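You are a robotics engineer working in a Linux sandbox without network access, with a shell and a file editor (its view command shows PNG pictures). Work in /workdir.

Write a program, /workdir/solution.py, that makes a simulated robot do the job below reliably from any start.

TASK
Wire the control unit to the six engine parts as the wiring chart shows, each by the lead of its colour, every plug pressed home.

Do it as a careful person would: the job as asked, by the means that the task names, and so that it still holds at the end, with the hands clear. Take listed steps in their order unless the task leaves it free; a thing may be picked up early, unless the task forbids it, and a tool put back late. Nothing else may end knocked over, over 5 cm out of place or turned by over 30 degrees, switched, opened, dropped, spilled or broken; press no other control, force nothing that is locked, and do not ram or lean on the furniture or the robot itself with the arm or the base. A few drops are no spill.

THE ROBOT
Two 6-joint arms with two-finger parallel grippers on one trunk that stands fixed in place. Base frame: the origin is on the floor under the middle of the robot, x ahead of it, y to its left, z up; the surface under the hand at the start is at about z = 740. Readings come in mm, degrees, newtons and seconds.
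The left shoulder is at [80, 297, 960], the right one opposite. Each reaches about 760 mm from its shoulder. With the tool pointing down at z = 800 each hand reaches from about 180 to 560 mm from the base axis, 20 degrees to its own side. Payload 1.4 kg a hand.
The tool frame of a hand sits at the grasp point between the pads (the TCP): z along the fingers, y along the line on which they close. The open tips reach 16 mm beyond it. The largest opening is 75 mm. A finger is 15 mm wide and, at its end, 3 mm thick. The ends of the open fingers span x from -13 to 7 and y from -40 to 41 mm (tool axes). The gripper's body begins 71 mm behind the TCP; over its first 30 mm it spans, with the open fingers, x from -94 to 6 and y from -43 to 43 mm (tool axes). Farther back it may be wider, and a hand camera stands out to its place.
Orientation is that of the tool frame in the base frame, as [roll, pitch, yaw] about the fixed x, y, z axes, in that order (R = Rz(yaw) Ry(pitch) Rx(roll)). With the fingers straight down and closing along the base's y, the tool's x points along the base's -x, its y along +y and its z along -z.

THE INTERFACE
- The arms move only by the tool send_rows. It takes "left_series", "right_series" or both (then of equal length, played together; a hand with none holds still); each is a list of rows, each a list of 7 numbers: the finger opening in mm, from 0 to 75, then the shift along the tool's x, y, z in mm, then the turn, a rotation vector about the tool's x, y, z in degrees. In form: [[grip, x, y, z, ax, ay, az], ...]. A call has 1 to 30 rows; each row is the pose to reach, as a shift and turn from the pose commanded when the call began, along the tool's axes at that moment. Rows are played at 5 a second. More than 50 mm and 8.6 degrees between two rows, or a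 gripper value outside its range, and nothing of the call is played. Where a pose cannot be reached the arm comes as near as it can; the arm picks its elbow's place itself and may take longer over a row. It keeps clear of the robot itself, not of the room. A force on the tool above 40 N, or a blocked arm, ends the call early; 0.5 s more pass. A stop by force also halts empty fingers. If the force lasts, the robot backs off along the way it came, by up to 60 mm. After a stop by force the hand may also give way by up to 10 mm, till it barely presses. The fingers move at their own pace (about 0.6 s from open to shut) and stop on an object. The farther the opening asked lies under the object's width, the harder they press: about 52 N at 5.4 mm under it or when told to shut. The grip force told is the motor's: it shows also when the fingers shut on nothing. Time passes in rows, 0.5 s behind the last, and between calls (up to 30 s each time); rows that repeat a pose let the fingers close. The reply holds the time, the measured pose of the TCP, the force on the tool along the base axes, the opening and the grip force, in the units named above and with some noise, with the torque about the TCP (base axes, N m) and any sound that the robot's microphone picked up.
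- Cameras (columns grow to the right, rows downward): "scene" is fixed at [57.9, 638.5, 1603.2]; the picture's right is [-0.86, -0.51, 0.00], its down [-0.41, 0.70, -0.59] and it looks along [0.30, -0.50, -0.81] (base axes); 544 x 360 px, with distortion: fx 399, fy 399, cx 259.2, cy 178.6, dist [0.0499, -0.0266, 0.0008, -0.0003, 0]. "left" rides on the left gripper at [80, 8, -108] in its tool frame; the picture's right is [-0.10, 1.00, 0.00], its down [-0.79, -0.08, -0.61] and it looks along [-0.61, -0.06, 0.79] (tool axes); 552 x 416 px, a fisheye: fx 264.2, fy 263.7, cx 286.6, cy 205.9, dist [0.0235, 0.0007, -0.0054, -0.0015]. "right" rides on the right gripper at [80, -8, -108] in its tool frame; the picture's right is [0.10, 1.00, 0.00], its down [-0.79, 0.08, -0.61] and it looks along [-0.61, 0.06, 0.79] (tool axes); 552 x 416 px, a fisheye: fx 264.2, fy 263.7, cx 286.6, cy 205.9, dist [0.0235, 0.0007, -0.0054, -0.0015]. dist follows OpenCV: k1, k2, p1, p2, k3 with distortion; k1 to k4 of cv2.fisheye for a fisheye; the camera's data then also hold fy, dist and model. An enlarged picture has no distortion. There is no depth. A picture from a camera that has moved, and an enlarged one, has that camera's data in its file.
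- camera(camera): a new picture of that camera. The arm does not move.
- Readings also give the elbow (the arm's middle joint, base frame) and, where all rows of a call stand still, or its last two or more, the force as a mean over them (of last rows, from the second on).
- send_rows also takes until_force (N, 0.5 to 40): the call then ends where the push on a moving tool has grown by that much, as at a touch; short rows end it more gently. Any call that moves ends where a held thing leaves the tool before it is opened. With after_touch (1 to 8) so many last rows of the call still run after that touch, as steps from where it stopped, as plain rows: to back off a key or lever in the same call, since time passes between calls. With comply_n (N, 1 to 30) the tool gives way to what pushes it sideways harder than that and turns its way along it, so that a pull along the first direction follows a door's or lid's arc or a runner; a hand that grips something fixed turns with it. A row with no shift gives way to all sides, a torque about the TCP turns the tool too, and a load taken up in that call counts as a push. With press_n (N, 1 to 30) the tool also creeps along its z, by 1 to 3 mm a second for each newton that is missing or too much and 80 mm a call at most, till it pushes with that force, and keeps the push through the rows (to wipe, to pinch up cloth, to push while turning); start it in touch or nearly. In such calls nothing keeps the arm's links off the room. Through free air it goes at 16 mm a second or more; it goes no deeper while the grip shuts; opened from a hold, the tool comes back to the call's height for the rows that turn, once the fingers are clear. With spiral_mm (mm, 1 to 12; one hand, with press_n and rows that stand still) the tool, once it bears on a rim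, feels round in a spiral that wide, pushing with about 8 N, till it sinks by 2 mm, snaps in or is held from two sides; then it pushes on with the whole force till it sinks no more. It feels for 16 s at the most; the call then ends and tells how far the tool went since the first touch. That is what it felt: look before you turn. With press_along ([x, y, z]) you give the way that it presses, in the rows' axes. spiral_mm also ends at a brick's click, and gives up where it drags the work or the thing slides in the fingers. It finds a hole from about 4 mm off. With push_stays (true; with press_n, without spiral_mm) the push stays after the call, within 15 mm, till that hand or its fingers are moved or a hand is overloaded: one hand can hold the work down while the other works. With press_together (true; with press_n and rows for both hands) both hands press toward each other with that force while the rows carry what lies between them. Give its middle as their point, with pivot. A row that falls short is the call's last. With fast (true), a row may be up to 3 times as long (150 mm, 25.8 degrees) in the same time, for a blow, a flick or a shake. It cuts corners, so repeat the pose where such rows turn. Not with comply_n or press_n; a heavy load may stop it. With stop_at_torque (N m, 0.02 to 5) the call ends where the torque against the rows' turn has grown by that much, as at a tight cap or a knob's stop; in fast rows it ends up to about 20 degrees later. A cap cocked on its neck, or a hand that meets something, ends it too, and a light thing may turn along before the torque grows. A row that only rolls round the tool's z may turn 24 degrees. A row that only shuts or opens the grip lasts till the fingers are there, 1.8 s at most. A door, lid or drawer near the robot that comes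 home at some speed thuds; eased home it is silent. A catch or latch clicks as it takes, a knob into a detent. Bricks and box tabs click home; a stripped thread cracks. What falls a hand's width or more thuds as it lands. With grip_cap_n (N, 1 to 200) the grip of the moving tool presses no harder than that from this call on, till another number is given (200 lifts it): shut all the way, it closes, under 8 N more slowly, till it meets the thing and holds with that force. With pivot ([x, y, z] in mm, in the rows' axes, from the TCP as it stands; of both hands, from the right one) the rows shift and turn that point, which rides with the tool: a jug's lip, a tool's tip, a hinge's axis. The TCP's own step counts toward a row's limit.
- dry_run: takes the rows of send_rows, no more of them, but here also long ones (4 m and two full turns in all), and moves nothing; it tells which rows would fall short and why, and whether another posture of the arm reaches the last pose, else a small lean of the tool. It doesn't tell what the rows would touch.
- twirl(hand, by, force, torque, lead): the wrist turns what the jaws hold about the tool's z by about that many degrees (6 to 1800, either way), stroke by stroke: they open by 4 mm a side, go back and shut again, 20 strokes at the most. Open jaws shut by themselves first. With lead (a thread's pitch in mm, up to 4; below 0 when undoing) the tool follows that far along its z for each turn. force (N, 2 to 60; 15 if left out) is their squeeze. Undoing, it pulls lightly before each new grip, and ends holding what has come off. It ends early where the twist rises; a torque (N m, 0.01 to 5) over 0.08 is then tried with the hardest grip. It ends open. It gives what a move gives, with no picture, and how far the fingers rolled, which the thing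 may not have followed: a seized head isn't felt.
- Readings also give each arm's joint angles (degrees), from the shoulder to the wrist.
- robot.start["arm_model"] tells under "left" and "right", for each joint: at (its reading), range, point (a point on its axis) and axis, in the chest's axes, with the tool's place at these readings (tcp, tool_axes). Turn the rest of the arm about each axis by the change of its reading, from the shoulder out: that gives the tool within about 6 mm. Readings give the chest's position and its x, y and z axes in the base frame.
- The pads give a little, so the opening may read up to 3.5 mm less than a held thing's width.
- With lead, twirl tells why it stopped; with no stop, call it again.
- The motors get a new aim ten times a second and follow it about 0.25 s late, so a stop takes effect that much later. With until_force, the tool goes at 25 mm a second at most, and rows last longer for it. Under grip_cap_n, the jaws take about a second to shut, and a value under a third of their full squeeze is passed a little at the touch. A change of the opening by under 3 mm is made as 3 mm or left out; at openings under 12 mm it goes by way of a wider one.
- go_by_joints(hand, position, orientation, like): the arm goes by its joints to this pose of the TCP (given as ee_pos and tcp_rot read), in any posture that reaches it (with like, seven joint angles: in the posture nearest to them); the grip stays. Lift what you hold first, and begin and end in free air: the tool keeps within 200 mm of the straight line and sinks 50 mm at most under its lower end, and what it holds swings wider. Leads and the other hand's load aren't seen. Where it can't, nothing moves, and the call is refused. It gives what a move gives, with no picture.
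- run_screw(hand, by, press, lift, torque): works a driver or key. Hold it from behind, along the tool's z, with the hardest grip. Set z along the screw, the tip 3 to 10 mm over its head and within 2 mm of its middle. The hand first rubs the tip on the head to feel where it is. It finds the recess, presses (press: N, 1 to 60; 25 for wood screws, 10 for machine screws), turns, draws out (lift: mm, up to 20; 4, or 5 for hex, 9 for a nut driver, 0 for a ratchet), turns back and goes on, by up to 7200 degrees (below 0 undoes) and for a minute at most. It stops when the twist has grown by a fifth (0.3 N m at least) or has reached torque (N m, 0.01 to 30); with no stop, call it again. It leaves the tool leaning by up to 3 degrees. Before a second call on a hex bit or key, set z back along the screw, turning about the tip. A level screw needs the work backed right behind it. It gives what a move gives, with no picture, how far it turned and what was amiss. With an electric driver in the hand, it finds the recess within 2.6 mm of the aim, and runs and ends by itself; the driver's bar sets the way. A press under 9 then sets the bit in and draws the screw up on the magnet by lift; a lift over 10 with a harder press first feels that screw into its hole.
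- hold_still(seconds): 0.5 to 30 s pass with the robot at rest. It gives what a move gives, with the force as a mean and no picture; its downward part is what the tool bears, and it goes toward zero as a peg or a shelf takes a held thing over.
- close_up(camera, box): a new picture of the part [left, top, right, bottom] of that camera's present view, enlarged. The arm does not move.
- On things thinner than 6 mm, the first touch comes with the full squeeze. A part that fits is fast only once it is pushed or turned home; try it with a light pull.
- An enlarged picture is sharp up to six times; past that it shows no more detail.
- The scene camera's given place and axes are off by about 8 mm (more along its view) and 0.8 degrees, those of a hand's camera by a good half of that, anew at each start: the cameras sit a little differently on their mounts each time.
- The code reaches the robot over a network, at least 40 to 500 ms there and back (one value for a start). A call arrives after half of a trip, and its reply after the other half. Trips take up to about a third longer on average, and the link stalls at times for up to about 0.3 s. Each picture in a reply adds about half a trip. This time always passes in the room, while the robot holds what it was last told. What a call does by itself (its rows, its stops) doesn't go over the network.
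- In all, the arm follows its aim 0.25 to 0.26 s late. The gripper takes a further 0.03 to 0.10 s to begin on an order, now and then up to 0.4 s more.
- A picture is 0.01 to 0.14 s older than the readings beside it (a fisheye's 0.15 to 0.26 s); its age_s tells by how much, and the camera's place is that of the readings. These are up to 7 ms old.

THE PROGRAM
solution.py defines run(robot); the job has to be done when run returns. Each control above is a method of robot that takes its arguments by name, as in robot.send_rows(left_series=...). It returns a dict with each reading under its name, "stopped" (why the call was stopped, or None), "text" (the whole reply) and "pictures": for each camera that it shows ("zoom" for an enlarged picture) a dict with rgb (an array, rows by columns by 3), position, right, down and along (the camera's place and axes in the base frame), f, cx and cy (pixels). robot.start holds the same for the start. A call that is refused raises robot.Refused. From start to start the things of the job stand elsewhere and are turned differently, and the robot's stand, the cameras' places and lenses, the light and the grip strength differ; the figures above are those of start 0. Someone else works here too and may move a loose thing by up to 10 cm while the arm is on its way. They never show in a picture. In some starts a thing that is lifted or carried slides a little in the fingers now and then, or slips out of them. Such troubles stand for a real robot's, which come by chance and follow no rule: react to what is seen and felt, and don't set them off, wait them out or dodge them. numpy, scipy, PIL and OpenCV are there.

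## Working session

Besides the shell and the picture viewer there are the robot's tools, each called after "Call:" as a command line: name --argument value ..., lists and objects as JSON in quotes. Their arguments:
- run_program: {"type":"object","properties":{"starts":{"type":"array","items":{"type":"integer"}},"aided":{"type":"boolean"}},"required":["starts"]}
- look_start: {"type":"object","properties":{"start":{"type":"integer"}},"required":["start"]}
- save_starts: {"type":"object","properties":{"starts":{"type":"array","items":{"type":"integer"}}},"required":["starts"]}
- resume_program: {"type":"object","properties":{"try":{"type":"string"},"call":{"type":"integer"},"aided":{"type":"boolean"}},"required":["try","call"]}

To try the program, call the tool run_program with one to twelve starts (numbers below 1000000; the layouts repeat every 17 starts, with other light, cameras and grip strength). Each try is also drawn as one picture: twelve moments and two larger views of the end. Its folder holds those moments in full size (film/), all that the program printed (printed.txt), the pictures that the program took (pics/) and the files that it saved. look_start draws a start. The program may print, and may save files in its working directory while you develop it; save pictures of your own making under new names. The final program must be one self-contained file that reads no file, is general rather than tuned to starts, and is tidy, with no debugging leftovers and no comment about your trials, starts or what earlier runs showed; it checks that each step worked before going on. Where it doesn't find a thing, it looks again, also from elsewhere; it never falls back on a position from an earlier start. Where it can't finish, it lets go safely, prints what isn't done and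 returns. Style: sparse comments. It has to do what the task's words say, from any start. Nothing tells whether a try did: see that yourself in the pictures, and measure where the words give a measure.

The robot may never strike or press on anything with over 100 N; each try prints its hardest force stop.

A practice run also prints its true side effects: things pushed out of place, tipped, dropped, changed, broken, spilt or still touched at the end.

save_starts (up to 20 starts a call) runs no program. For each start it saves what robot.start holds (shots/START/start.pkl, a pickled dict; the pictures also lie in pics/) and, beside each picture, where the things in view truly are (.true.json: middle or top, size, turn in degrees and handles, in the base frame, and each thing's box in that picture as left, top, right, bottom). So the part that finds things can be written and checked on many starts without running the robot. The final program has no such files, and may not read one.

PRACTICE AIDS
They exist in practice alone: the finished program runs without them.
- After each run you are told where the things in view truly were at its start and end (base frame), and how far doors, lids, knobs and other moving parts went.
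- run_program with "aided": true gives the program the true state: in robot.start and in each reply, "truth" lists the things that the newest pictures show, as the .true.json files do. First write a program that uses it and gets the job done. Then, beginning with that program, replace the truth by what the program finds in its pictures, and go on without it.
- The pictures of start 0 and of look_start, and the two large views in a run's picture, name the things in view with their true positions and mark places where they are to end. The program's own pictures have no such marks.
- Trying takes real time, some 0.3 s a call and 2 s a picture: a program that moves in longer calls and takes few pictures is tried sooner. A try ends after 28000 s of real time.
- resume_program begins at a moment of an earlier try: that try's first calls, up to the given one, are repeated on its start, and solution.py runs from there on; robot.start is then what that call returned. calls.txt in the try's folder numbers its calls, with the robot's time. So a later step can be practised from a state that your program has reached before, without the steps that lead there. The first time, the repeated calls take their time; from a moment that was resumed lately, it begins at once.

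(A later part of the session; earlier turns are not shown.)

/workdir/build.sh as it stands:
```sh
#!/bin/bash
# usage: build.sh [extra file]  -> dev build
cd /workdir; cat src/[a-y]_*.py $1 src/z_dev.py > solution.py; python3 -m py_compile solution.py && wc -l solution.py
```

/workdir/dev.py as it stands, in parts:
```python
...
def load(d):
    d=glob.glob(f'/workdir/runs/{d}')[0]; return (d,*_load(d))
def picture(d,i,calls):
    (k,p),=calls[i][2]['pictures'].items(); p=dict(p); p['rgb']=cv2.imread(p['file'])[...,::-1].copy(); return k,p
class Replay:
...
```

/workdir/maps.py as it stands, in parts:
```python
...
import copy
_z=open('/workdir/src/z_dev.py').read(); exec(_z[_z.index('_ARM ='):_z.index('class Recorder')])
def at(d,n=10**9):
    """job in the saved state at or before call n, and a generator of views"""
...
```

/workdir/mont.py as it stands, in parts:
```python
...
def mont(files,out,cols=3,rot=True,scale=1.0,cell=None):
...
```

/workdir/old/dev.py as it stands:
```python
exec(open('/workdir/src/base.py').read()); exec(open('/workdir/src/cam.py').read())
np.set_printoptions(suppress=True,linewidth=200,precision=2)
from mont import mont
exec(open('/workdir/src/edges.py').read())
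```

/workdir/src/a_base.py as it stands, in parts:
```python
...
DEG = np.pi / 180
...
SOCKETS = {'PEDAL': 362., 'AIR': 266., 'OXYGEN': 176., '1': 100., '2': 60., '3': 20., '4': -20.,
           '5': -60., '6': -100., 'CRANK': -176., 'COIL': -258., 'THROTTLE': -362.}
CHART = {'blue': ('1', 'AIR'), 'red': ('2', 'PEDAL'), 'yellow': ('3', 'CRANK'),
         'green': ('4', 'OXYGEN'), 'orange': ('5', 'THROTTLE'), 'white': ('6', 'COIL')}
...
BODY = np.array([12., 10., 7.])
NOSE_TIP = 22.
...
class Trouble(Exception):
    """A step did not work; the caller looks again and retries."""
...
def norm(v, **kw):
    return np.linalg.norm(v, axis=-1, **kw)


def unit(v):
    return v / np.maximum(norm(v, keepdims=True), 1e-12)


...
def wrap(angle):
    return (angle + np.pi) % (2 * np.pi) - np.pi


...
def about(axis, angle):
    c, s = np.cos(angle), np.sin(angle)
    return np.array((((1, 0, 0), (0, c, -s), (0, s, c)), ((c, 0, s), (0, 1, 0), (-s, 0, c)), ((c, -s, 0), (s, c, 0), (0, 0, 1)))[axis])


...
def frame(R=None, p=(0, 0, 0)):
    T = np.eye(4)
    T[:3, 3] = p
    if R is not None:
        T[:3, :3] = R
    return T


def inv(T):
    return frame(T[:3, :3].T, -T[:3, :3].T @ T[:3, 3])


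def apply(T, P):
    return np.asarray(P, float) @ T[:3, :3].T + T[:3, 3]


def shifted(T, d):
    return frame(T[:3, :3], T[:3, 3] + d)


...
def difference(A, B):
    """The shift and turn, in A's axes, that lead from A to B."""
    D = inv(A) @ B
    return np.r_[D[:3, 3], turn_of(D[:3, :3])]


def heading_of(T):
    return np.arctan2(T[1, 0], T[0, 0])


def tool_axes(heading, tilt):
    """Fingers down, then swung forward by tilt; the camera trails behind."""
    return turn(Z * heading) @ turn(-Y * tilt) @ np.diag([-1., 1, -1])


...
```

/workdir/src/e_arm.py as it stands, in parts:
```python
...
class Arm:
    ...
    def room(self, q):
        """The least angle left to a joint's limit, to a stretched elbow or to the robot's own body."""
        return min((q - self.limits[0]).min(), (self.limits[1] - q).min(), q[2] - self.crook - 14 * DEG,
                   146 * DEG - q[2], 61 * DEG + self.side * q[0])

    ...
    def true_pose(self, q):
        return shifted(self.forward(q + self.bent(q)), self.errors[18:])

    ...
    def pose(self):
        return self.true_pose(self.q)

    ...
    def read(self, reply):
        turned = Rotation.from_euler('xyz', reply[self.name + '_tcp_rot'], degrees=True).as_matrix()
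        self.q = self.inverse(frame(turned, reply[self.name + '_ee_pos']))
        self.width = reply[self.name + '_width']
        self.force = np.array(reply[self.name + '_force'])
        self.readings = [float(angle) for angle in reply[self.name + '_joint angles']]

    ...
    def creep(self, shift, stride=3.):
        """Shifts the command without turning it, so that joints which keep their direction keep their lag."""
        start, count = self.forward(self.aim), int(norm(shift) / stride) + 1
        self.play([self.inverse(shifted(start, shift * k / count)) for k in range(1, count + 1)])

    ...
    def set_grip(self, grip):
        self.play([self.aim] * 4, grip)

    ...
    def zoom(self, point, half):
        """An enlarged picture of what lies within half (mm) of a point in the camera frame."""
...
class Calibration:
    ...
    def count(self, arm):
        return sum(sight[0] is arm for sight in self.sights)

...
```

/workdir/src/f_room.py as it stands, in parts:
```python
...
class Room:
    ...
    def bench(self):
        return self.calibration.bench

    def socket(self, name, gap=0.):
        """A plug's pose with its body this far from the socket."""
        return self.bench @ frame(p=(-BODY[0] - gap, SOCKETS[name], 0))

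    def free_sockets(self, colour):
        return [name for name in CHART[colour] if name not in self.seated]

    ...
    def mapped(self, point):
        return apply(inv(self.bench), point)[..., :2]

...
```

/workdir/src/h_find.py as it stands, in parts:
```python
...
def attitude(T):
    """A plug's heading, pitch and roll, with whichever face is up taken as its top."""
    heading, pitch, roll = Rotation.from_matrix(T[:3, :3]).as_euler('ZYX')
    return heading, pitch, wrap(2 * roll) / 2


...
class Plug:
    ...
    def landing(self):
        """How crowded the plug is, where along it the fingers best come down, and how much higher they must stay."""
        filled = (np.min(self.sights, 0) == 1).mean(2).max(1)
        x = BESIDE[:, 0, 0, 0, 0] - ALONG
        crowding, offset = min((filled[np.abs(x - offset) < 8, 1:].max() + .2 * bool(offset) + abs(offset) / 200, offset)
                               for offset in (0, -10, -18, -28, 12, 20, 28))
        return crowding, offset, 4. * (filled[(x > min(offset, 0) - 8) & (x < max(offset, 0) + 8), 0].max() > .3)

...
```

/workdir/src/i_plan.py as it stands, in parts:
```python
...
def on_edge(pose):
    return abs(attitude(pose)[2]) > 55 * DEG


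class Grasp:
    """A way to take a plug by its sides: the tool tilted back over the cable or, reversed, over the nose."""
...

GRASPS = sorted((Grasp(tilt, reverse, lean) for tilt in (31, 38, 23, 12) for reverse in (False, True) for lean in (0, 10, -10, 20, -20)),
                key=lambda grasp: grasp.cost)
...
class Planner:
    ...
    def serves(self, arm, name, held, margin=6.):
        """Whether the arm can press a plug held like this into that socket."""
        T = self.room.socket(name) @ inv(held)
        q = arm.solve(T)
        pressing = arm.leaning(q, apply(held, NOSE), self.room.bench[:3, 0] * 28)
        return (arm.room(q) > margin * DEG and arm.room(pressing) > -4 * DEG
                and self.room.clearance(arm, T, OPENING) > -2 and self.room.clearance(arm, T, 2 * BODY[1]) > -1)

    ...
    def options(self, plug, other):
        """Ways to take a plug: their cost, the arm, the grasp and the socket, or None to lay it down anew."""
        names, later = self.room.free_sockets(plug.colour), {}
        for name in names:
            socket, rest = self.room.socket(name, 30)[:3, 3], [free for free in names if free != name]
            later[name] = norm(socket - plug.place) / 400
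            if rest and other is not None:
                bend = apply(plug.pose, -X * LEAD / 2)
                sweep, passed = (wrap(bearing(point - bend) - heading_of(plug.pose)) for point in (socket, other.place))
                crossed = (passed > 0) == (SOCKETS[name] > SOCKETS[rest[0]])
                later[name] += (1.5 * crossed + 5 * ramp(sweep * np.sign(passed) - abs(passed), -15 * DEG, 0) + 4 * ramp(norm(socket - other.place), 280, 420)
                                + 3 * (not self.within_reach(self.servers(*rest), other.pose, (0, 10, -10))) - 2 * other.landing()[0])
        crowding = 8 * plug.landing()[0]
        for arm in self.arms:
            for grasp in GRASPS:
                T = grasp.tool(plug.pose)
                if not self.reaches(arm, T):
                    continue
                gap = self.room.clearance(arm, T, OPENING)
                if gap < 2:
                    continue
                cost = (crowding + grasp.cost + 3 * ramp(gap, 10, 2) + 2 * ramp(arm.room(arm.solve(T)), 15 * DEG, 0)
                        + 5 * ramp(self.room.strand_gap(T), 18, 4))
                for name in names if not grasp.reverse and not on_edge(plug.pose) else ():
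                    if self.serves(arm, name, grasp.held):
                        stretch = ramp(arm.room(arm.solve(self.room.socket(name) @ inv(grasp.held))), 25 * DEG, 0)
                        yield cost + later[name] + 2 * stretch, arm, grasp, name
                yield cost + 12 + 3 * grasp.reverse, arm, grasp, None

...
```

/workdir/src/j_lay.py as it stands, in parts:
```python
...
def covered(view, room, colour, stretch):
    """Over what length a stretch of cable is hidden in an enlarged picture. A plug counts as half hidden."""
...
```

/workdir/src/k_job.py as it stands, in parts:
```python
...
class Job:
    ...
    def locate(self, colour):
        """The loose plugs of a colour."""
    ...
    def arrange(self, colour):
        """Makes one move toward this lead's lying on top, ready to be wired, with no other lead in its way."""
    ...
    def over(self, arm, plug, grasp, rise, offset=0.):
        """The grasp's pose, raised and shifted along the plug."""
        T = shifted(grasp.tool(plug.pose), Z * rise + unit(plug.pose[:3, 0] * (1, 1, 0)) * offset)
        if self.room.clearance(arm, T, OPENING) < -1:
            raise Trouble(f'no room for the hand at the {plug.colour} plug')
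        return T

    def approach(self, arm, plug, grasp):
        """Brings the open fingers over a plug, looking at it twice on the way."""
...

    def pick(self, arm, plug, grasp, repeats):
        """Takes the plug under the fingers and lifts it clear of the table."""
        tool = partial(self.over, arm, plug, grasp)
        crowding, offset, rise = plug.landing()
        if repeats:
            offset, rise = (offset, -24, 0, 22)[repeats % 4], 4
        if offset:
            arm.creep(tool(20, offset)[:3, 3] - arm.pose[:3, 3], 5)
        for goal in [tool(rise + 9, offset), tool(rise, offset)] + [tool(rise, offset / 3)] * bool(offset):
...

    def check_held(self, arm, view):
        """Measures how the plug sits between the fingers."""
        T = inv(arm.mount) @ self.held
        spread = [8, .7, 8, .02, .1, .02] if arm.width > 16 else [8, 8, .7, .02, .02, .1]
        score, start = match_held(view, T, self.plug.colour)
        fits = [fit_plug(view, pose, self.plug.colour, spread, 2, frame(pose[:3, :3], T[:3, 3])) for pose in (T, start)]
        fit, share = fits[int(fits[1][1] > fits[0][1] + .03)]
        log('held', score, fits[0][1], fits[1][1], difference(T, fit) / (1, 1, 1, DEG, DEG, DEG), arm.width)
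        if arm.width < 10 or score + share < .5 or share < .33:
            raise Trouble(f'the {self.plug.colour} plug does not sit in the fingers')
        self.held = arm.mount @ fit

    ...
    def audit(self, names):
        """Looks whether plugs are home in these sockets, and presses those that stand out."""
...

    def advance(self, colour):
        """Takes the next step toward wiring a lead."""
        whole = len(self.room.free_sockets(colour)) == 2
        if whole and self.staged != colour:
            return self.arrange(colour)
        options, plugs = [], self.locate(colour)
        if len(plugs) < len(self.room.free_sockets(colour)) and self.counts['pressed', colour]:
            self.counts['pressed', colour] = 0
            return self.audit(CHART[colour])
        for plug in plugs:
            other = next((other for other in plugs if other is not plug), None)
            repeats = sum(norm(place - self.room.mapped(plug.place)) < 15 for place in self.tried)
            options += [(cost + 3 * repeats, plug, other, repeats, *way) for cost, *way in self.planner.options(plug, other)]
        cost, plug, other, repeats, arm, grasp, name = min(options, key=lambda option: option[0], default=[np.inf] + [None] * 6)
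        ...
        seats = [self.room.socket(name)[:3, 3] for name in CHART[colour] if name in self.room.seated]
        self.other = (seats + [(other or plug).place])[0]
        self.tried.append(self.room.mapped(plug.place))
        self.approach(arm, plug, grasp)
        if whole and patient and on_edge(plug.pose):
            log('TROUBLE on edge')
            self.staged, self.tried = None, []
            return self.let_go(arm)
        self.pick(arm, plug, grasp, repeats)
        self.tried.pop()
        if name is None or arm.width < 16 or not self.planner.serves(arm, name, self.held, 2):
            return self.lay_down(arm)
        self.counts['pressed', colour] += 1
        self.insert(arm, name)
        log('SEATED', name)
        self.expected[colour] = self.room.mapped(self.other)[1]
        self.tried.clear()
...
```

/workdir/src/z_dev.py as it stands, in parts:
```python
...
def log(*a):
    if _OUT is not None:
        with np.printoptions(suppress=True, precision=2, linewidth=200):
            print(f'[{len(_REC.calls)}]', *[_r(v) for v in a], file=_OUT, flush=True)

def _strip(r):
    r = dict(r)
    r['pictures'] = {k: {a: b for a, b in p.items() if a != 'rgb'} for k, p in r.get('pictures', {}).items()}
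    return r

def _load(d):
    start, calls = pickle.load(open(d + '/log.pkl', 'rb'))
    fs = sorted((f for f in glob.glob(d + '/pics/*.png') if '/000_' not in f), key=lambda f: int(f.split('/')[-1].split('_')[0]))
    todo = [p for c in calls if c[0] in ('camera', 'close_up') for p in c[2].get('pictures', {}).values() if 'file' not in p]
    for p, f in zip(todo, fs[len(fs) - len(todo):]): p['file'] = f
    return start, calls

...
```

View /workdir/v/m.png

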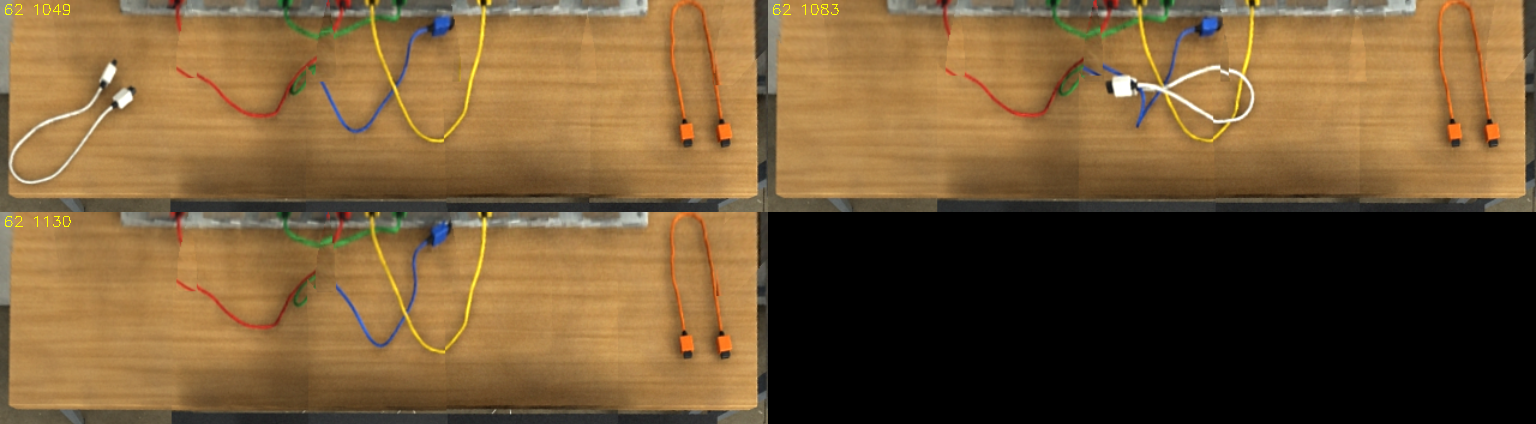

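```bash
cd /workdir && for r in 031_start62 031_start79 031_start96 030_start45 031_start70 031_start87; do echo $r; grep -E "PLAN (hop|stage|park) blue" runs/$r/out.txt | head -5 | cut -c1-140; done; python3 maps.py 031_start62 26 30 031_start62 310 520 031_start79 310 520
```

```text
031_start62
[310] PLAN hop blue right [ -24.51 -169.18] ([-130.  -80.] -80.0 385.0 12.2 16.2 -17.18 -17.18)
[351] PLAN stage blue left [-133.99  -94.35] ([-235.  310.] -70.0 375.0 7.5 13.59 -116.05 -116.05)
[405] PLAN hop blue left [-247.62  132.37] ([-100. -125.] 100.0 280.0 4.05 10.48 41.4 41.4)
[423] PLAN stage blue left [-267.52  243.4 ] ([-205.  235.] -70.0 300.0 5.05 11.89 -115.97 -115.97)
[469] PLAN stage blue left [-248.62  143.61] ([-205.  145.] -60.0 230.0 1.15 7.84 51.54 51.54)
031_start79
[305] PLAN hop blue right [ -29.43 -161.51] ([-130. -110.] -80.0 395.0 9.79 22.31 -15.81 -15.81)
[345] PLAN stage blue left [-140.84 -227.4 ] ([-205.  220.] -70.0 275.0 2.9 6.42 -91.13 -91.13)
[395] PLAN stage blue left [-241.22  162.75] ([-220.  130.] -60.0 225.0 1.3 4.2 48.39 48.39)
[422] PLAN stage blue left [-232.27  133.47] ([-205.  235.] -70.0 285.0 3.4 7.05 23.73 23.73)
[469] PLAN stage blue left [-180.24  248.94] ([-220.  130.] -60.0 225.0 0.57 3.47 -89.09 -89.09)
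031_start96
[281] PLAN hop blue right [ -28.3  -164.16] ([-130.  -95.] -80.0 390.0 9.56 18.02 -15.98 -15.98)
[319] PLAN stage blue left [-134.   -111.28] ([-235.  310.] -70.0 370.0 7.25 10.86 -123.25 -123.25)
[367] PLAN stage blue left [-265.85  168.67] ([-220.  130.] -60.0 230.0 1.55 4.81 51.65 51.65)
[386] PLAN stage blue left [-253.71  144.68] ([-205.  145.] -70.0 260.0 3.05 7.23 47.92 47.92)
[617] PLAN stage blue left [-99.21 153.91] ([-175.   40.] -40.0 105.0 0.75 2.69 35.37 35.37)
030_start45
[269] PLAN hop blue right [ -25.91 -156.88] ([-115.  -50.] -90.0 395.0 11.09 13.68 -32.29 -32.29)
[309] PLAN stage blue left [-209.98 -146.98] ([-115.  265.] -90.0 285.0 3.4 7.0 -86.43 -86.43)
[361] PLAN park blue left [-95.49 259.86] ([-235.   55.] -60.0 310.0 4.25 5.24 -75.3 -75.3)
[456] PLAN stage blue left [-241.12   53.89] ([-175.  265.] -80.0 300.0 5.05 8.65 -86.84 -86.84)
[660] PLAN stage blue left [-218.01  344.33] ([-205.  295.] -80.0 330.0 8.69 15.29 -52.38 -52.38)
031_start70
[74] PLAN park blue right [ -33.39 -341.08] ([-220. -230.] -80.0 255.0 2.09 3.78 -37.95 -37.95)
[224] PLAN hop blue right [-226.93 -224.3 ] ([-100. -110.] -110.0 270.0 2.25 10.41 134.17 134.17)
[255] PLAN stage blue left [-121.92  -93.98] ([-190.  145.] -70.0 225.0 0.0 3.28 -90.18 -90.18)
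031_start87
[74] PLAN park blue right [ -34.53 -341.49] ([-220. -230.] -80.0 255.0 1.9 3.59 -38.83 -38.83)
[222] PLAN hop blue right [-227.16 -226.68] ([-100. -110.] -110.0 275.0 2.5 10.45 132.22 132.22)
[256] PLAN stage blue left [-135.13  -99.12] ([-205.  160.] -70.0 225.0 0.0 3.22 -103.29 -103.29)
```

View /workdir/v/m.png

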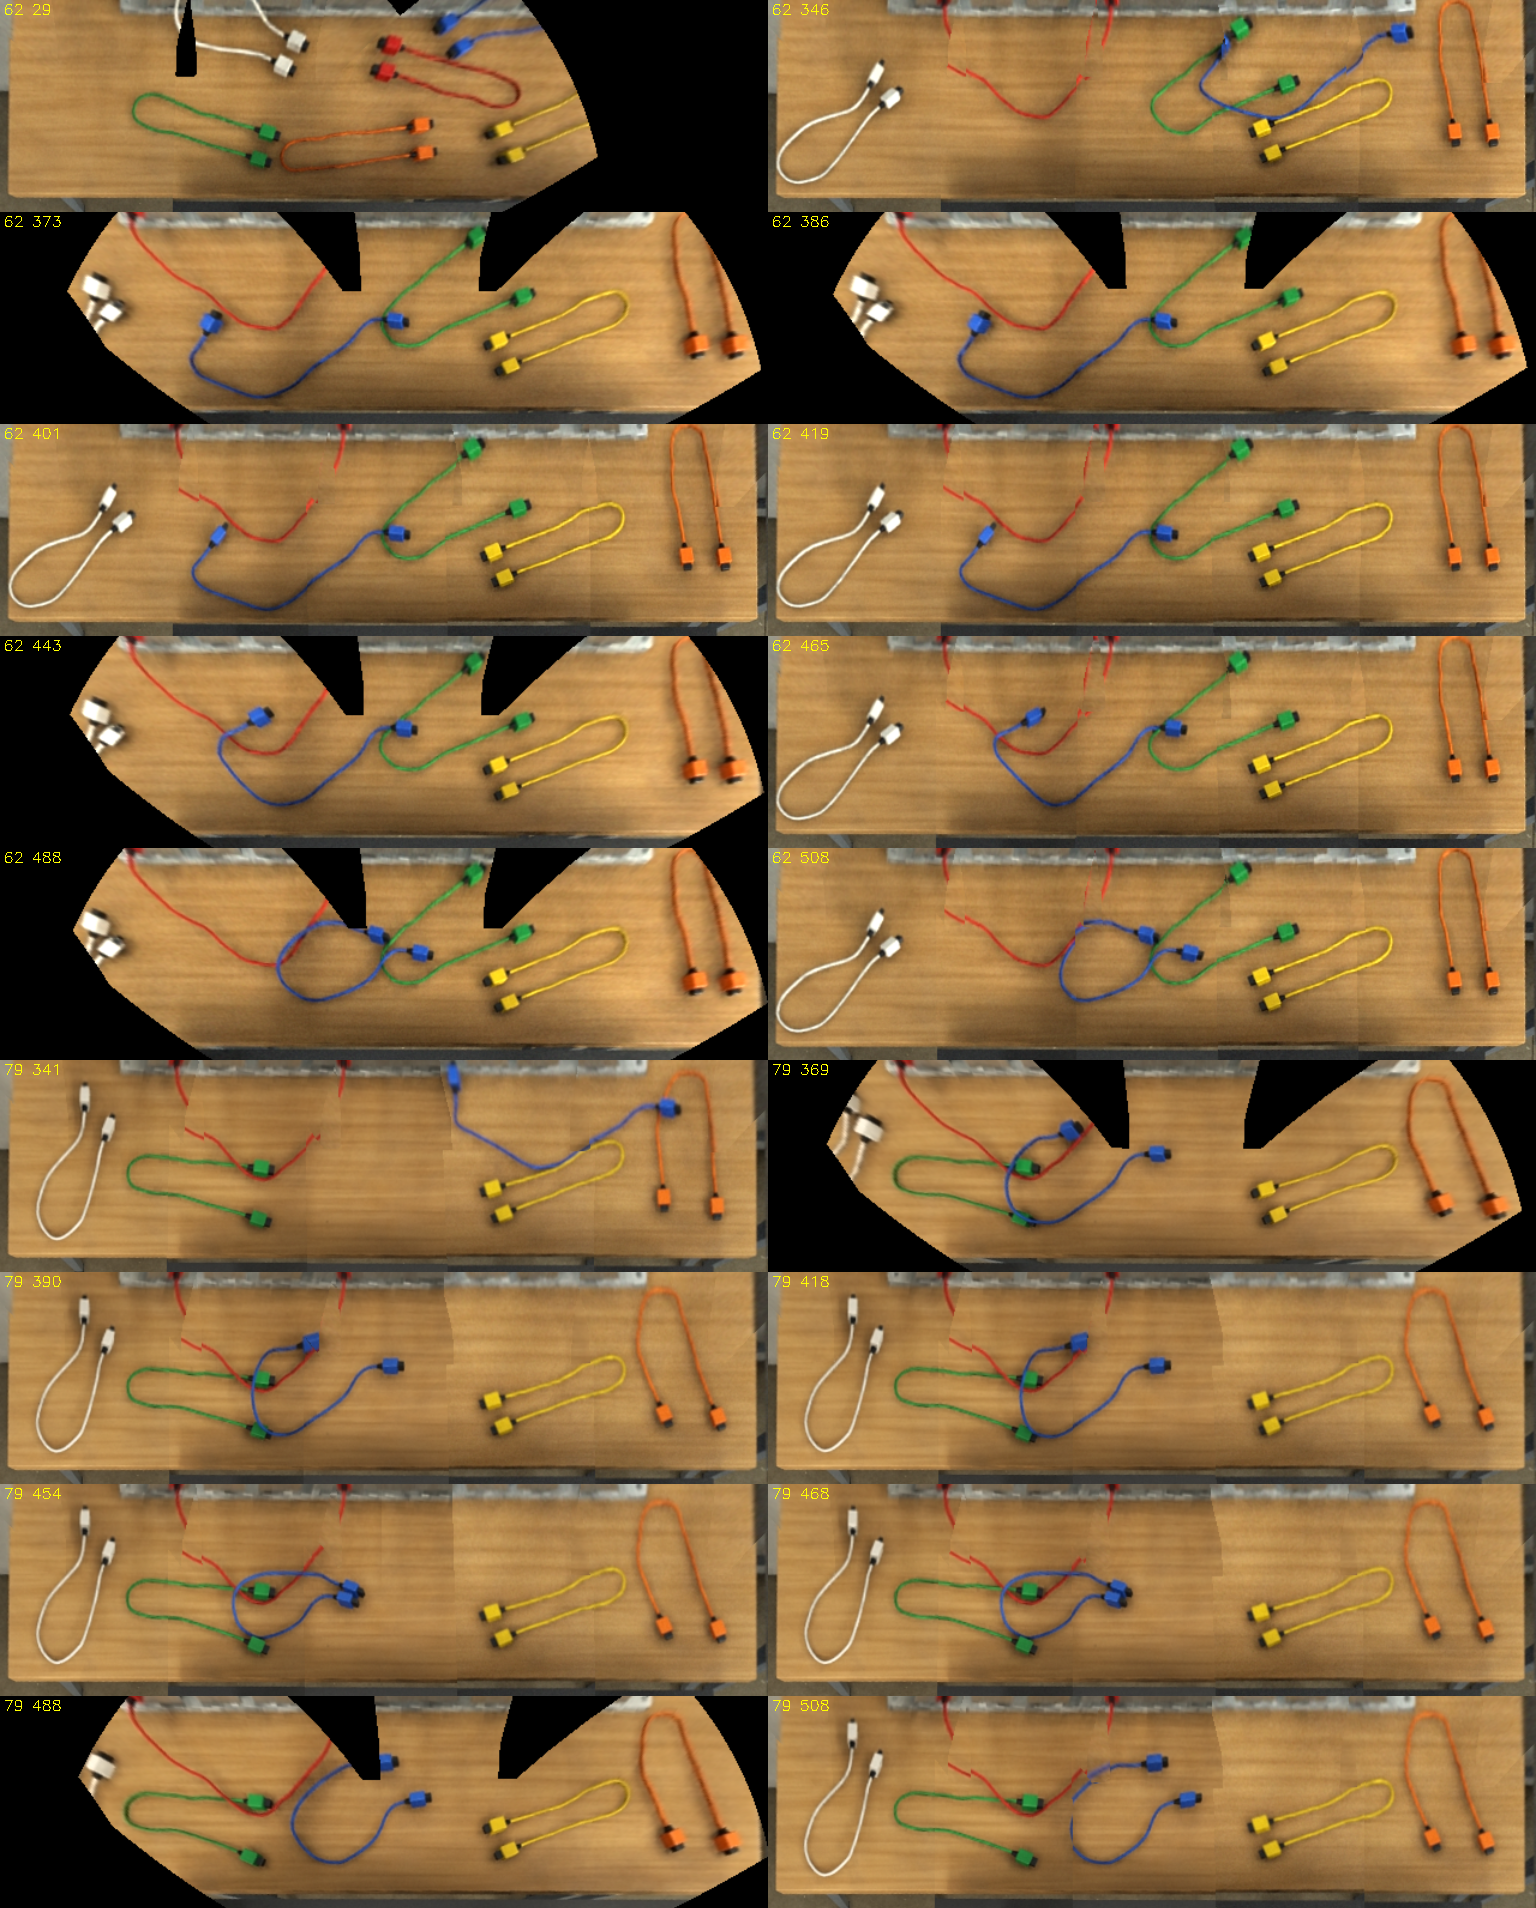

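```bash
cd /workdir && cat > t51.py <<'EOF'
from maps import *
for d in ('031_start62','031_start55','031_start70'):
    job,gen,rb=at(d,900); room=job.room; print(d, room.bench[:3,3].round(), [np.round(a.limits/DEG).T.tolist() for a in job.arms[:1]])
    room.seated={n:1 for n in SOCKETS}
    for name in SOCKETS:
        room.seated.pop(name); out=''
        for arm in job.arms:
            for tilt in (12,22,31):
                ok=[]
                for lean in (-55,-45,-35,35,45,55):
                    R=about(0,lean*DEG)@tool_axes(0,tilt*DEG)
                    held=inv(frame(R,-X*22-R[:,2]*10))
                    if job.planner.serves(arm,name,held): ok.append(lean)
                if ok: out+=f' {arm.name[0]}{tilt}:'+','.join(map(str,ok))
        print(' ',name,out); room.seated[name]=1
EOF
python3 t51.py
```

```text
031_start62 [485.  97. 787.] [[[-173.0, 148.0], [-88.0, 118.0], [2.0, 175.0], [-88.0, 88.0], [-88.0, 88.0], [-118.0, 118.0]]]
  PEDAL  l12:-45 l22:-55,-45,-35,35 l31:-55,-45,-35,35,45,55
  AIR  l22:-35,35 l31:-55,-45,-35,35,45,55
  OXYGEN  l22:-35,35 l31:-55,-45,-35,35,45,55 r31:45,55
  1  l22:-35,35 l31:-55,-45,-35,35 r22:35 r31:35
  2  l22:-35,35 l31:-35,35 r22:35 r31:35
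  3  l22:-35,35 l31:-35,35 r22:35 r31:35
  4  l22:-35,35 l31:-35,35 r22:35 r31:35
  5  l22:-35 l31:-35,35 r22:35 r31:35
  6  l22:-35 l31:-35 r22:35 r31:-35,35,45,55
  CRANK  l22:-35 l31:-55,-45,-35 r22:-35,35 r31:-55,-45,-35,35,45,55
  COIL  l22:-35 l31:-55,-45,-35 r22:-35,35 r31:-55,-45,-35,35,45,55
  THROTTLE  l31:-55,-45,-35 r12:35,45,55 r22:-35,35,45,55 r31:-55,-45,-35,35,45,55
031_start55 [534.  91. 787.] [[[-173.0, 148.0], [-88.0, 118.0], [2.0, 175.0], [-88.0, 88.0], [-88.0, 88.0], [-118.0, 118.0]]]
  PEDAL  l22:-45,-35,35 l31:-55,-45,-35,35,45,55
  AIR  l22:-35,35 l31:-55,-45,-35,35,45,55
  OXYGEN  l22:-35,35 l31:-55,-45,-35,35,45,55 r31:45,55
  1  l22:-35,35 l31:-55,-45,-35,35 r22:35 r31:35
  2  l22:-35,35 l31:-35,35 r22:35 r31:35
  3  l22:-35,35 l31:-35,35 r22:35 r31:35
  4  l22:-35 l31:-35,35 r22:35 r31:35
  5  l22:-35 l31:-35 r22:35 r31:35
  6  l22:-35 l31:-35 r22:35 r31:35,45,55
  CRANK  l22:-35 l31:-55,-45,-35 r22:-35,35 r31:-45,-35,35,45,55
  COIL  l22:-35 l31:-55,-45,-35 r22:-35,35 r31:-55,-45,-35,35,45,55
  THROTTLE  l31:-55 r12:35,45,55 r22:-35,35,45,55 r31:-55,-45,-35,35,45,55
031_start70 [484. 143. 787.] [[[-173.0, 148.0], [-88.0, 118.0], [2.0, 175.0], [-88.0, 88.0], [-88.0, 88.0], [-118.0, 118.0]]]
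  PEDAL  l22:-45,-35,35 l31:-55,-45,-35,35,45,55
  AIR  l22:-35,35 l31:-55,-45,-35,35,45,55
  OXYGEN  l22:-35,35 l31:-55,-45,-35,35,45,55
  1  l22:-35,35 l31:-55,-45,-35,35 r22:35 r31:35
  2  l22:-35,35 l31:-35,35 r22:35 r31:35
  3  l22:-35,35 l31:-35,35 r22:35 r31:35
  4  l22:-35,35 l31:-35,35 r22:35 r31:35
  5  l22:-35,35 l31:-35,35 r22:35 r31:35
  6  l22:-35,35 l31:-35,35,45 r22:35 r31:35,45,55
  CRANK  l22:-35 l31:-55,-45,-35 r22:35 r31:-35,35,45,55
  COIL  l22:-35 l31:-55,-45,-35 r22:-35,35 r31:-55,-45,-35,35,45,55
  THROTTLE  l22:-35 l31:-55,-45,-35 r12:35,45,55 r22:-35,35,45,55 r31:-55,-45,-35,35,45,55
```

```bash
cd /workdir && python3 - <<'EOF'
def sub(f,a,b):
    s=open(f).read(); assert s.count(a)==1,(f,a,s.count(a)); open(f,'w').write(s.replace(a,b))
sub('src/i_plan.py','''GRASPS = sorted(''','''class Roll:
    """A way to take a plug that lies on edge: the upper finger of a leaning hand tips it over into the jaws."""

    WIDTH = 24.

    def __init__(self, tilt, lean):
        upright = Grasp(tilt, False, 0)
        self.tilt, self.reverse, self.lean = tilt * DEG, False, lean * DEG
        self.cost, self.held = upright.cost + 2 + (38 - abs(lean)) / 8, upright.held @ frame(p=-3 * Z)
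        self.name = tilt, 'roll', lean

    def tool(self, pose):
        heading, pitch, roll = attitude(pose)
        axes, side = about(2, heading) @ about(1, pitch), np.sign(self.lean)
        R = axes @ about(0, self.lean) @ tool_axes(0, self.tilt)
        top = pose[:3, 3] + axes @ about(0, wrap(4 * roll) / 4) @ (-6.5, 2.5 * side, BODY[1])
        return frame(R, top - R @ (7, side * self.WIDTH / 2, 16))

    def stroke(self, pose):
        """The fingertip's way across the table till the plug lies square to the jaws."""
        heading, _, roll = attitude(pose)
        side = np.sign(self.lean)
        return about(2, heading) @ Y * side * 19 * (np.pi / 2 - abs(self.lean) + side * wrap(4 * roll) / 4)


ROLLS = [Roll(tilt, side * lean) for tilt in (31, 38, 23) for lean in (38, 30) for side in (1, -1)]
GRASPS = sorted(''')
sub('src/i_plan.py',"            for grasp in GRASPS:\n","            for grasp in GRASPS + ROLLS * bool(on_edge(plug.pose)):\n")
sub('src/i_plan.py',"for name in names if not grasp.reverse and not on_edge(plug.pose) else ():","for name in names if not grasp.reverse and on_edge(plug.pose) == (grasp in ROLLS) else ():")
s=open('src/k_job.py').read()
a=s.index("    def pick(self"); b=s.index("    def check_held")
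s=s[:a]+'''    def straddle(self, arm, plug, grasp, repeats):
        """Lowers the fingers beside a plug; tells whether they had to come down behind it."""
        tool = partial(self.over, arm, plug, grasp)
        crowding, offset, rise = plug.landing()
        if repeats:
            offset, rise = (offset, -24, 0, 22)[repeats % 4], 4
        if offset:
            arm.creep(tool(20, offset)[:3, 3] - arm.pose[:3, 3], 5)
        for goal in [tool(rise + 9, offset), tool(rise, offset)] + [tool(rise, offset / 3)] * bool(offset):
            arm.creep(goal[:3, 3] - arm.pose[:3, 3], 4)
        for _ in range(3):
            miss = tool(rise)[:3, 3] - arm.pose[:3, 3]
            if norm(miss * (1, 1, 1.6)) < 2.5 or arm.pose[2, 3] - arm.true_pose(arm.aim)[2, 3] > 14:
                break
            arm.creep(miss)
        log('down', crowding, offset, rise, difference(plug.pose, shifted(plug.pose, arm.pose[:3, 3] - tool(rise)[:3, 3]))[:3], arm.force)
        if tool(rise)[2, 3] - arm.pose[2, 3] < -4:
            raise Trouble(f'the fingers do not get down beside the {plug.colour} plug')
        return offset < 0

    def tip_over(self, arm, plug, roll):
        """Presses the upper fingertip on a plug that lies on edge and draws it across."""
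        goal, stroke = self.over(arm, plug, roll, 0)[:3, 3], roll.stroke(plug.pose)
        arm.set_grip(roll.WIDTH)
        for point in (goal + Z * 10, goal + Z * 3, goal - Z * 3, goal + stroke / 2 - Z, goal + stroke - Z * 4):
            arm.creep(point - arm.pose[:3, 3])
            log('tip', about(2, -heading_of(plug.pose)) @ (arm.pose[:3, 3] - goal), arm.force, arm.width)
            dbg(arm)

    def pick(self, arm, plug, grasp, repeats):
        """Takes the plug under the fingers and lifts it clear of the table."""
        if grasp in ROLLS:
            self.tip_over(arm, plug, grasp)
            behind, held = False, grasp.held
        else:
            behind = self.straddle(arm, plug, grasp, repeats)
            held = inv(arm.pose) @ plug.pose
        arm.set_grip(0)
        log('grip', arm.width)
        dbg(arm)
        if not (17.5 < arm.width < 20.3 or 11.5 < arm.width < 14.5):
            raise Trouble(f'the {plug.colour} plug is not held squarely')
        along = unit(held[:3, 0] * (1, 0, 1))
        across = np.c_[along, Y, np.cross(along, Y)] @ about(0, np.pi / 2 * (arm.width < 16))
        self.plug, self.held = plug, frame(across, held[:3, 3] * (1, 0, 1))
        nose = apply(inv(self.room.bench), apply(plug.pose, X * NOSE_TIP))[0]
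        back = -plug.pose[:3, 0] * 26 * (plug.covered() or behind) - X * max(nose + 42, 0)
        if norm(back):
            arm.creep(back * (1, 1, 0) + Z * 7, 7)
        arm.creep(Z * 45, 9)
        self.check_held(arm, arm.zoom(apply(inv(arm.mount), self.held[:3, 3]), 40))

'''+s[b:]
a=s.index("        options, plugs = [], self.locate(colour)"); b=s.index("        self.pick(arm, plug, grasp, repeats)")
s=s[:a]+'''        plugs = self.locate(colour)
        if len(plugs) < len(self.room.free_sockets(colour)) and self.counts['pressed', colour]:
            self.counts['pressed', colour] = 0
            return self.audit(CHART[colour])
        for _ in range(3):
            cost, plug, other, repeats, arm, grasp, name = self.choose(plugs)
            log('best', cost, name)
            if cost > 9 and (plug is None or self.counts['staged', colour] < 3 + self.counts['failed', colour] / 2):
                self.staged = None
                return self.arrange(colour)
            log('PLAN', colour, self.room.mapped(plug.place), heading_of(plug.pose) / DEG, arm.name, grasp.name, name, cost)
            seemed = on_edge(plug.pose)
            self.tried.append(self.room.mapped(plug.place))
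            self.approach(arm, plug, grasp)
            if on_edge(plug.pose) == seemed:
                break
            self.tried.pop()
        else:
            raise Trouble(f'the {colour} plug is not seen clearly')
        seats = [self.room.socket(name)[:3, 3] for name in CHART[colour] if name in self.room.seated]
        self.other = (seats + [(other or plug).place])[0]
'''+s[b:]
s=s.replace('''    def advance(self, colour):
        """Takes the next''','''    def choose(self, plugs):
        """The cheapest way to take one of a lead's loose plugs."""
        options = [(np.inf, *[None] * 6)]
        for plug in plugs:
            other = next((other for other in plugs if other is not plug), None)
            repeats = sum(norm(place - self.room.mapped(plug.place)) < 15 for place in self.tried)
            options += [(cost + 3 * repeats, plug, other, repeats, *way) for cost, *way in self.planner.options(plug, other)]
        return min(options, key=lambda option: option[0])

    def advance(self, colour):
        """Takes the next''')
open('src/k_job.py','w').write(s)
s=open('src/z_dev.py').read()
s=s.replace("def _strip(r):","""DBG = False
def dbg(arm):
    if DBG: arm.zoom(apply(inv(arm.mount), (0, 0, 12)), 36)

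def _strip(r):""")
open('src/z_dev.py','w').write(s)
EOF
grep -n "STEP\|PLAN\|best" runs/031_start62/out.txt | sed -n '/\[4[0-9][0-9]\]/,/\[80[0-9]\]/p' | cut -c1-110 | head -60
```

```text
186:[405] PLAN hop blue left [-247.62  132.37] ([-100. -125.] 100.0 280.0 4.05 10.48 41.4 41.4)
189:[409] STEP blue
197:[423] PLAN stage blue left [-267.52  243.4 ] ([-205.  235.] -70.0 300.0 5.05 11.89 -115.97 -115.97)
200:[442] STEP blue
203:[448] best 3.51 AIR
204:[448] PLAN blue [-126.72  -34.37] -95.43 left (31 False 0) AIR 3.51
208:[455] STEP blue
216:[469] PLAN stage blue left [-248.62  143.61] ([-205.  145.] -60.0 230.0 1.15 7.84 51.54 51.54)
219:[487] STEP blue
222:[491] best 5.49 1
223:[491] PLAN blue [-149.02  -60.07] -99.64 left (31 False 0) 1 5.49
227:[498] STEP blue
236:[513] PLAN stage blue left [-205.7   143.34] ([-190.  175.] -70.0 225.0 0.4 6.88 -101.94 -101.94)
239:[530] STEP blue
243:[548] best 2.98 AIR
244:[548] PLAN blue [-112.29   25.94] -99.56 left (23 False 0) AIR 2.98
251:[577] STEP blue
255:[595] best 0.64 1
256:[595] PLAN blue [-86.84 -13.64] -7.92 left (31 False 0) 1 0.64
286:[626] STEP blue
288:[629] best 2.79 AIR
289:[629] PLAN blue [-139.31  -31.02] -78.96 left (31 False 0) AIR 2.79
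296:[650] STEP blue
299:[667] best 2.88 AIR
300:[667] PLAN blue [-80.6  -11.38] -65.26 left (31 False 10) AIR 2.88
307:[692] STEP blue
309:[695] best 12.0 None
310:[695] PLAN blue [-115.56   19.67] -49.17 left (31 False 0) None 12.0
317:[719] STEP blue
319:[722] best 12.0 None
320:[722] PLAN blue [-70.13 -28.82] -37.0 left (31 False 0) None 12.0
327:[746] STEP blue
329:[750] best 13.0 None
330:[750] PLAN blue [ -91.31 -130.05] -121.13 left (23 False 0) None 13.0
337:[776] STEP blue
339:[779] best 15.23 None
340:[779] PLAN blue [-107.99  247.74] 62.12 left (31 False 20) None 15.23
343:[783] STEP blue
345:[786] best 18.96 None
346:[786] PLAN blue [-108.61  246.84] 66.16 left (23 False 20) None 18.96
349:[790] STEP blue
351:[793] best 21.1 None
352:[793] PLAN blue [-109.17  247.1 ] 66.75 left (23 False 10) None 21.1
359:[815] STEP green
366:[826] PLAN stage green left [-226.13  -40.41] ([-85.  85.] -90.0 250.0 1.25 8.82 56.99 -56.99)
369:[850] STEP green
372:[855] best 4.83 4
373:[855] PLAN green [-120.01 -128.95] -83.95 left (31 False 0) 4 4.83
403:[892] STEP green
405:[896] best 4.7 OXYGEN
406:[896] PLAN green [ -40.51 -113.12] -80.16 left (31 False 10) OXYGEN 4.7
436:[935] STEP yellow
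442:[946] PLAN stage yellow right [-123.33 -400.47] ([-220. -320.] 60.0 225.0 0.0 1.02 94.79 94.79)
445:[967] STEP yellow
448:[971] best 0.16 CRANK
449:[971] PLAN yellow [ -85.12 -148.83] 60.57 right (31 False 0) CRANK 0.16
479:[1003] STEP yellow
481:[1006] best 1.46 3
482:[1006] PLAN yellow [-141.38  -94.01] 43.06 left (31 False 0) 3 1.46
512:[1039] STEP white
```

```bash
cd /workdir && sed -i "s/^DBG = False/DBG = globals().get('DBG', False)/" src/z_dev.py && printf "\nDBG = True\nSTEPS = 3\n" > x1.py && ./build.sh x1.py && printf "031_start62 530\n031_start79 510\n" > resume.txt; grep "STEP" runs/031_start79/out.txt | sed -n 8,24p | tr '\n' ' '; cat pics.py
```

```text
2282 solution.py
[254] STEP red [294] STEP blue [331] STEP blue [368] STEP blue [380] STEP blue [406] STEP blue [441] STEP blue [487] STEP blue [498] STEP blue [528] STEP blue [558] STEP blue [596] STEP blue [636] STEP blue [664] STEP blue [693] STEP blue [723] STEP blue [766] STEP blue """pics.py RUN cols scale calls... : montage of the last picture at or before each call number (w123 = wide only)"""
from dev import *
d,start,calls=load(sys.argv[1]); ims=[]
for a in sys.argv[4:]:
    kinds=('camera',) if a[0]=='w' else ('camera','close_up'); n=int(a.lstrip('w'))
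    i=max(i for i in range(min(n,len(calls))) if calls[i][0] in kinds)
    k,p=picture(d,i,calls); im=p['rgb'][...,::-1]
    if k!='scene': im=im[::-1,::-1]
    s=float(sys.argv[3])*416/im.shape[0]; im=cv2.resize(im,None,fx=s,fy=s,interpolation=cv2.INTER_AREA if s<1 else cv2.INTER_CUBIC)
    cv2.putText(im,f'{i+1} {calls[i][1]["camera"][0]}',(3,14),0,.5,(0,255,255),2); ims.append(im)
mont(ims,'v/m.png',int(sys.argv[2]),rot=False)
```

Call:
resume_program --try "031_start62" --call 530

```text
start 62: the program ran to its end; ended at 1169 s after 95 calls; force stops 0; side effects: none; picture: runs/032_start62/film.png
truly, at the start (base frame, mm): blue lead middle [486.0, -127.0, 781.0]; blue plug middle [438.0, -32.0, 747.0], turned 29.0 degrees; blue plug middle [478.0, -10.0, 747.0], turned 29.0 degrees; red lead middle [387.0, -37.0, 743.0]; red plug middle [397.0, 93.0, 747.0], turned -14.0 degrees; red plug middle [442.0, 81.0, 747.0], turned -14.0 degrees; yellow lead middle [332.0, -221.0, 743.0]; yellow plug middle [259.0, -113.0, 747.0], turned 24.0 degrees; yellow plug middle [301.0, -94.0, 747.0], turned 24.0 degrees; green lead middle [313.0, 415.0, 743.0]; green plug middle [252.0, 300.0, 747.0], turned 162.0 degrees; green plug middle [296.0, 286.0, 747.0], turned 162.0 degrees; orange lead middle [270.0, 162.0, 743.0]; orange plug middle [263.0, 32.0, 747.0], turned -173.0 degrees; orange plug middle [308.0, 38.0, 747.0], turned -173.0 degrees; white lead middle [467.0, 362.0, 769.0]
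truly, at the end (base frame, mm): blue lead middle [274.0, 99.0, 756.0]; blue plug middle [400.0, 81.0, 751.0], turned 84.0 degrees; blue plug middle [342.0, 69.0, 755.0], turned 25.0 degrees; red lead middle [381.0, 298.0, 764.0]; red plug middle [479.0, 452.0, 788.0], turned -90.0 degrees; red plug middle [479.0, 150.0, 788.0], turned -90.0 degrees; yellow lead middle [332.0, -221.0, 743.0]; yellow plug middle [259.0, -113.0, 747.0], turned 24.0 degrees; yellow plug middle [301.0, -95.0, 747.0], turned 23.0 degrees; green lead middle [354.0, 11.0, 748.0]; green plug middle [373.0, -133.0, 747.0], turned -159.0 degrees; green plug middle [470.0, -53.0, 747.0], turned -138.0 degrees; orange lead middle [422.0, -426.0, 745.0]; orange plug middle [295.0, -475.0, 747.0], turned -80.0 degrees; orange plug middle [295.0, -414.0, 747.0], turned -81.0 degrees; white lead middle [283.0, 631.0, 744.0]
Not done: blue plug in socket AIR, green plug in socket OXYGEN, blue plug in socket 1, yellow plug in socket 3, green plug in socket 4, orange plug in socket 5, white plug in socket 6, yellow plug in socket CRANK, white plug in socket COIL, orange plug in socket THROTTLE.
```

```bash
cd /workdir; cut -c1-150 runs/032_start62/out.txt
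```

```text
[530] STEP blue
[533] inspect blue 0.76 0.6 [335.28  66.05 753.69] [-98.5   -0.08 -31.15]
[534] inspect blue 0.62 0.51 [371.94 121.58 751.69] [-96.38   6.59 -20.05]
[534] best 3.1 AIR
[534] PLAN blue [-112.86   25.08] -96.38 left (23 False 0) AIR 3.1
[536] inspect blue 0.56 0.86 [370.14 120.11 751.33] [-106.59   -7.23   87.68]
[539] inspect blue 0.46 0.91 [372.42 118.38 751.83] [-106.92   -8.24   88.4 ]
[539] best 7.51 1
[539] PLAN blue [-149.6   -30.39] -98.5 left (31 False 0) 1 7.51
[541] inspect blue 0.43 0.6 [332.26  61.76 751.82] [-104.76    0.31   84.4 ]
[544] inspect blue 0.3 0.59 [334.59  60.86 751.1 ] [-103.89   -0.68   87.77]
[544] best 10.05 1
[544] PLAN blue [-150.3   -35.59] -103.89 left (23 roll -30) 1 10.05
[546] inspect blue 0.65 0.92 [332.05  61.93 753.09] [-102.23   -4.62   89.62]
[549] inspect blue 0.45 0.84 [334.11  63.28 753.74] [-101.47   -5.79   89.04]
[551] tip [ 2.03  1.65 14.63] [-0.2  0.   2.4] 23.9
[553] tip [-0.08  0.73  3.74] [ 0.4 -1.   2. ] 23.9
[555] tip [1.34 0.79 2.72] [ 0.  -0.2  2.9] 23.9
[557] tip [ -1.12 -16.96  -4.14] [ 3.9 -2.2  3.7] 23.8
[559] tip [ -0.67 -17.56  -3.81] [ 4.  -1.4  3.4] 23.8
[561] grip 21.9
[562] TROUBLE the blue plug is not held squarely
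[564] STEP blue
[567] inspect blue 0.61 0.53 [375.03 122.35 751.45] [-98.63   1.65 -70.92]
[568] inspect blue 0.61 0.66 [324.84  68.18 753.92] [-101.74   -1.8   -74.03]
[568] best 13.94 1
[568] PLAN blue [-160.04  -28.25] -101.74 left (23 roll -30) 1 13.94
[570] inspect blue 0.54 0.92 [321.89  66.78 754.7 ] [-104.41   -5.1   -79.38]
[573] inspect blue 0.67 0.92 [322.53  67.21 756.02] [-104.34   -6.04  -81.75]
[575] tip [ 0.97  2.   13.29] [0.7 0.5 0.8] 24.3
[577] tip [-0.35  0.57  2.62] [ 0.5 -0.7  1.3] 24.3
[579] tip [ 0.45 -0.18  1.4 ] [-1.1  0.2  1.9] 24.3
[581] tip [ -0.85 -13.44  -5.22] [ 3.2 -1.1  2.8] 24.3
[583] tip [  0.26 -14.47  -5.18] [ 3.8 -2.1  2.5] 24.3
[585] grip 22.4
[586] TROUBLE the blue plug is not held squarely
[588] STEP blue
[591] inspect blue 0.63 0.44 [373.86 123.57 750.18] [-98.47  -1.57 -21.96]
[592] inspect blue 0.59 0.66 [315.74  70.31 753.16] [-102.7    -2.22  -75.05]
[592] best 3.64 1
[592] PLAN blue [-110.94   27.07] -98.47 left (12 False 0) 1 3.64
[594] inspect blue 0.54 0.51 [369.51 122.01 753.39] [-109.86   -7.93   76.04]
[597] inspect blue 0.6 0.41 [370.26 121.35 752.96] [-109.94   -8.36   78.97]
[597] best 13.31 None
[597] PLAN blue [-114.55   24.86] -109.94 left (23 False 0) None 13.31
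[599] inspect blue 0.59 0.57 [370.41 120.61 752.99] [-109.35   -8.67   81.72]
[602] inspect blue 0.48 0.65 [371.02 118.41 752.12] [-107.16   -8.66   87.6 ]
[606] down 0.0 0 0.0 [ 0.3   3.03 -1.45] [2.1 1.7 8.8]
[607] grip 13.1
[610] held 0.14 0.68 0.68 [ 1.87  3.44 -0.69 -0.17 -0.74  1.13] 13.1
[610] lay [-70.   0.] [-22.4  12.  -26. ] 13.1
[625] cpu 10.86
```

```bash
cd /workdir && cat > t52.py <<'EOF'
"""t52.py RUN cols scale lo hi : zooms of a resumed or whole run between calls"""
from dev import *
d=glob.glob('/workdir/runs/'+sys.argv[1])[0]; start,calls=pickle.load(open(d+'/log.pkl','rb'))
fs=sorted((f for f in glob.glob(d+'/pics/*.png') if '/000_' not in f),key=lambda f:int(f.split('/')[-1].split('_')[0]))
todo=[(i,p) for i,c in enumerate(calls) if c[0] in('camera','close_up') for p in c[2].get('pictures',{}).values() if 'file' not in p]
ims=[]
for (i,p),f in zip(todo,fs[len(fs)-len(todo):]):
    if any(int(lo)<=i+1<=int(hi) for lo,hi in zip(sys.argv[4::2],sys.argv[5::2])):
        im=cv2.imread(f)[::-1,::-1]; s=float(sys.argv[3])*416/im.shape[0]; im=cv2.resize(im,None,fx=s,fy=s,interpolation=cv2.INTER_AREA)
        im=(255*(im/255.)**.7).astype(np.uint8); cv2.putText(im,str(i+1),(3,14),0,.5,(0,255,255),2); ims.append(im)
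mont(ims,'v/m.png',int(sys.argv[2]),rot=False)
EOF
python3 t52.py 032_start62 7 .55 549 562 573 586
```

```text
(no output)
```

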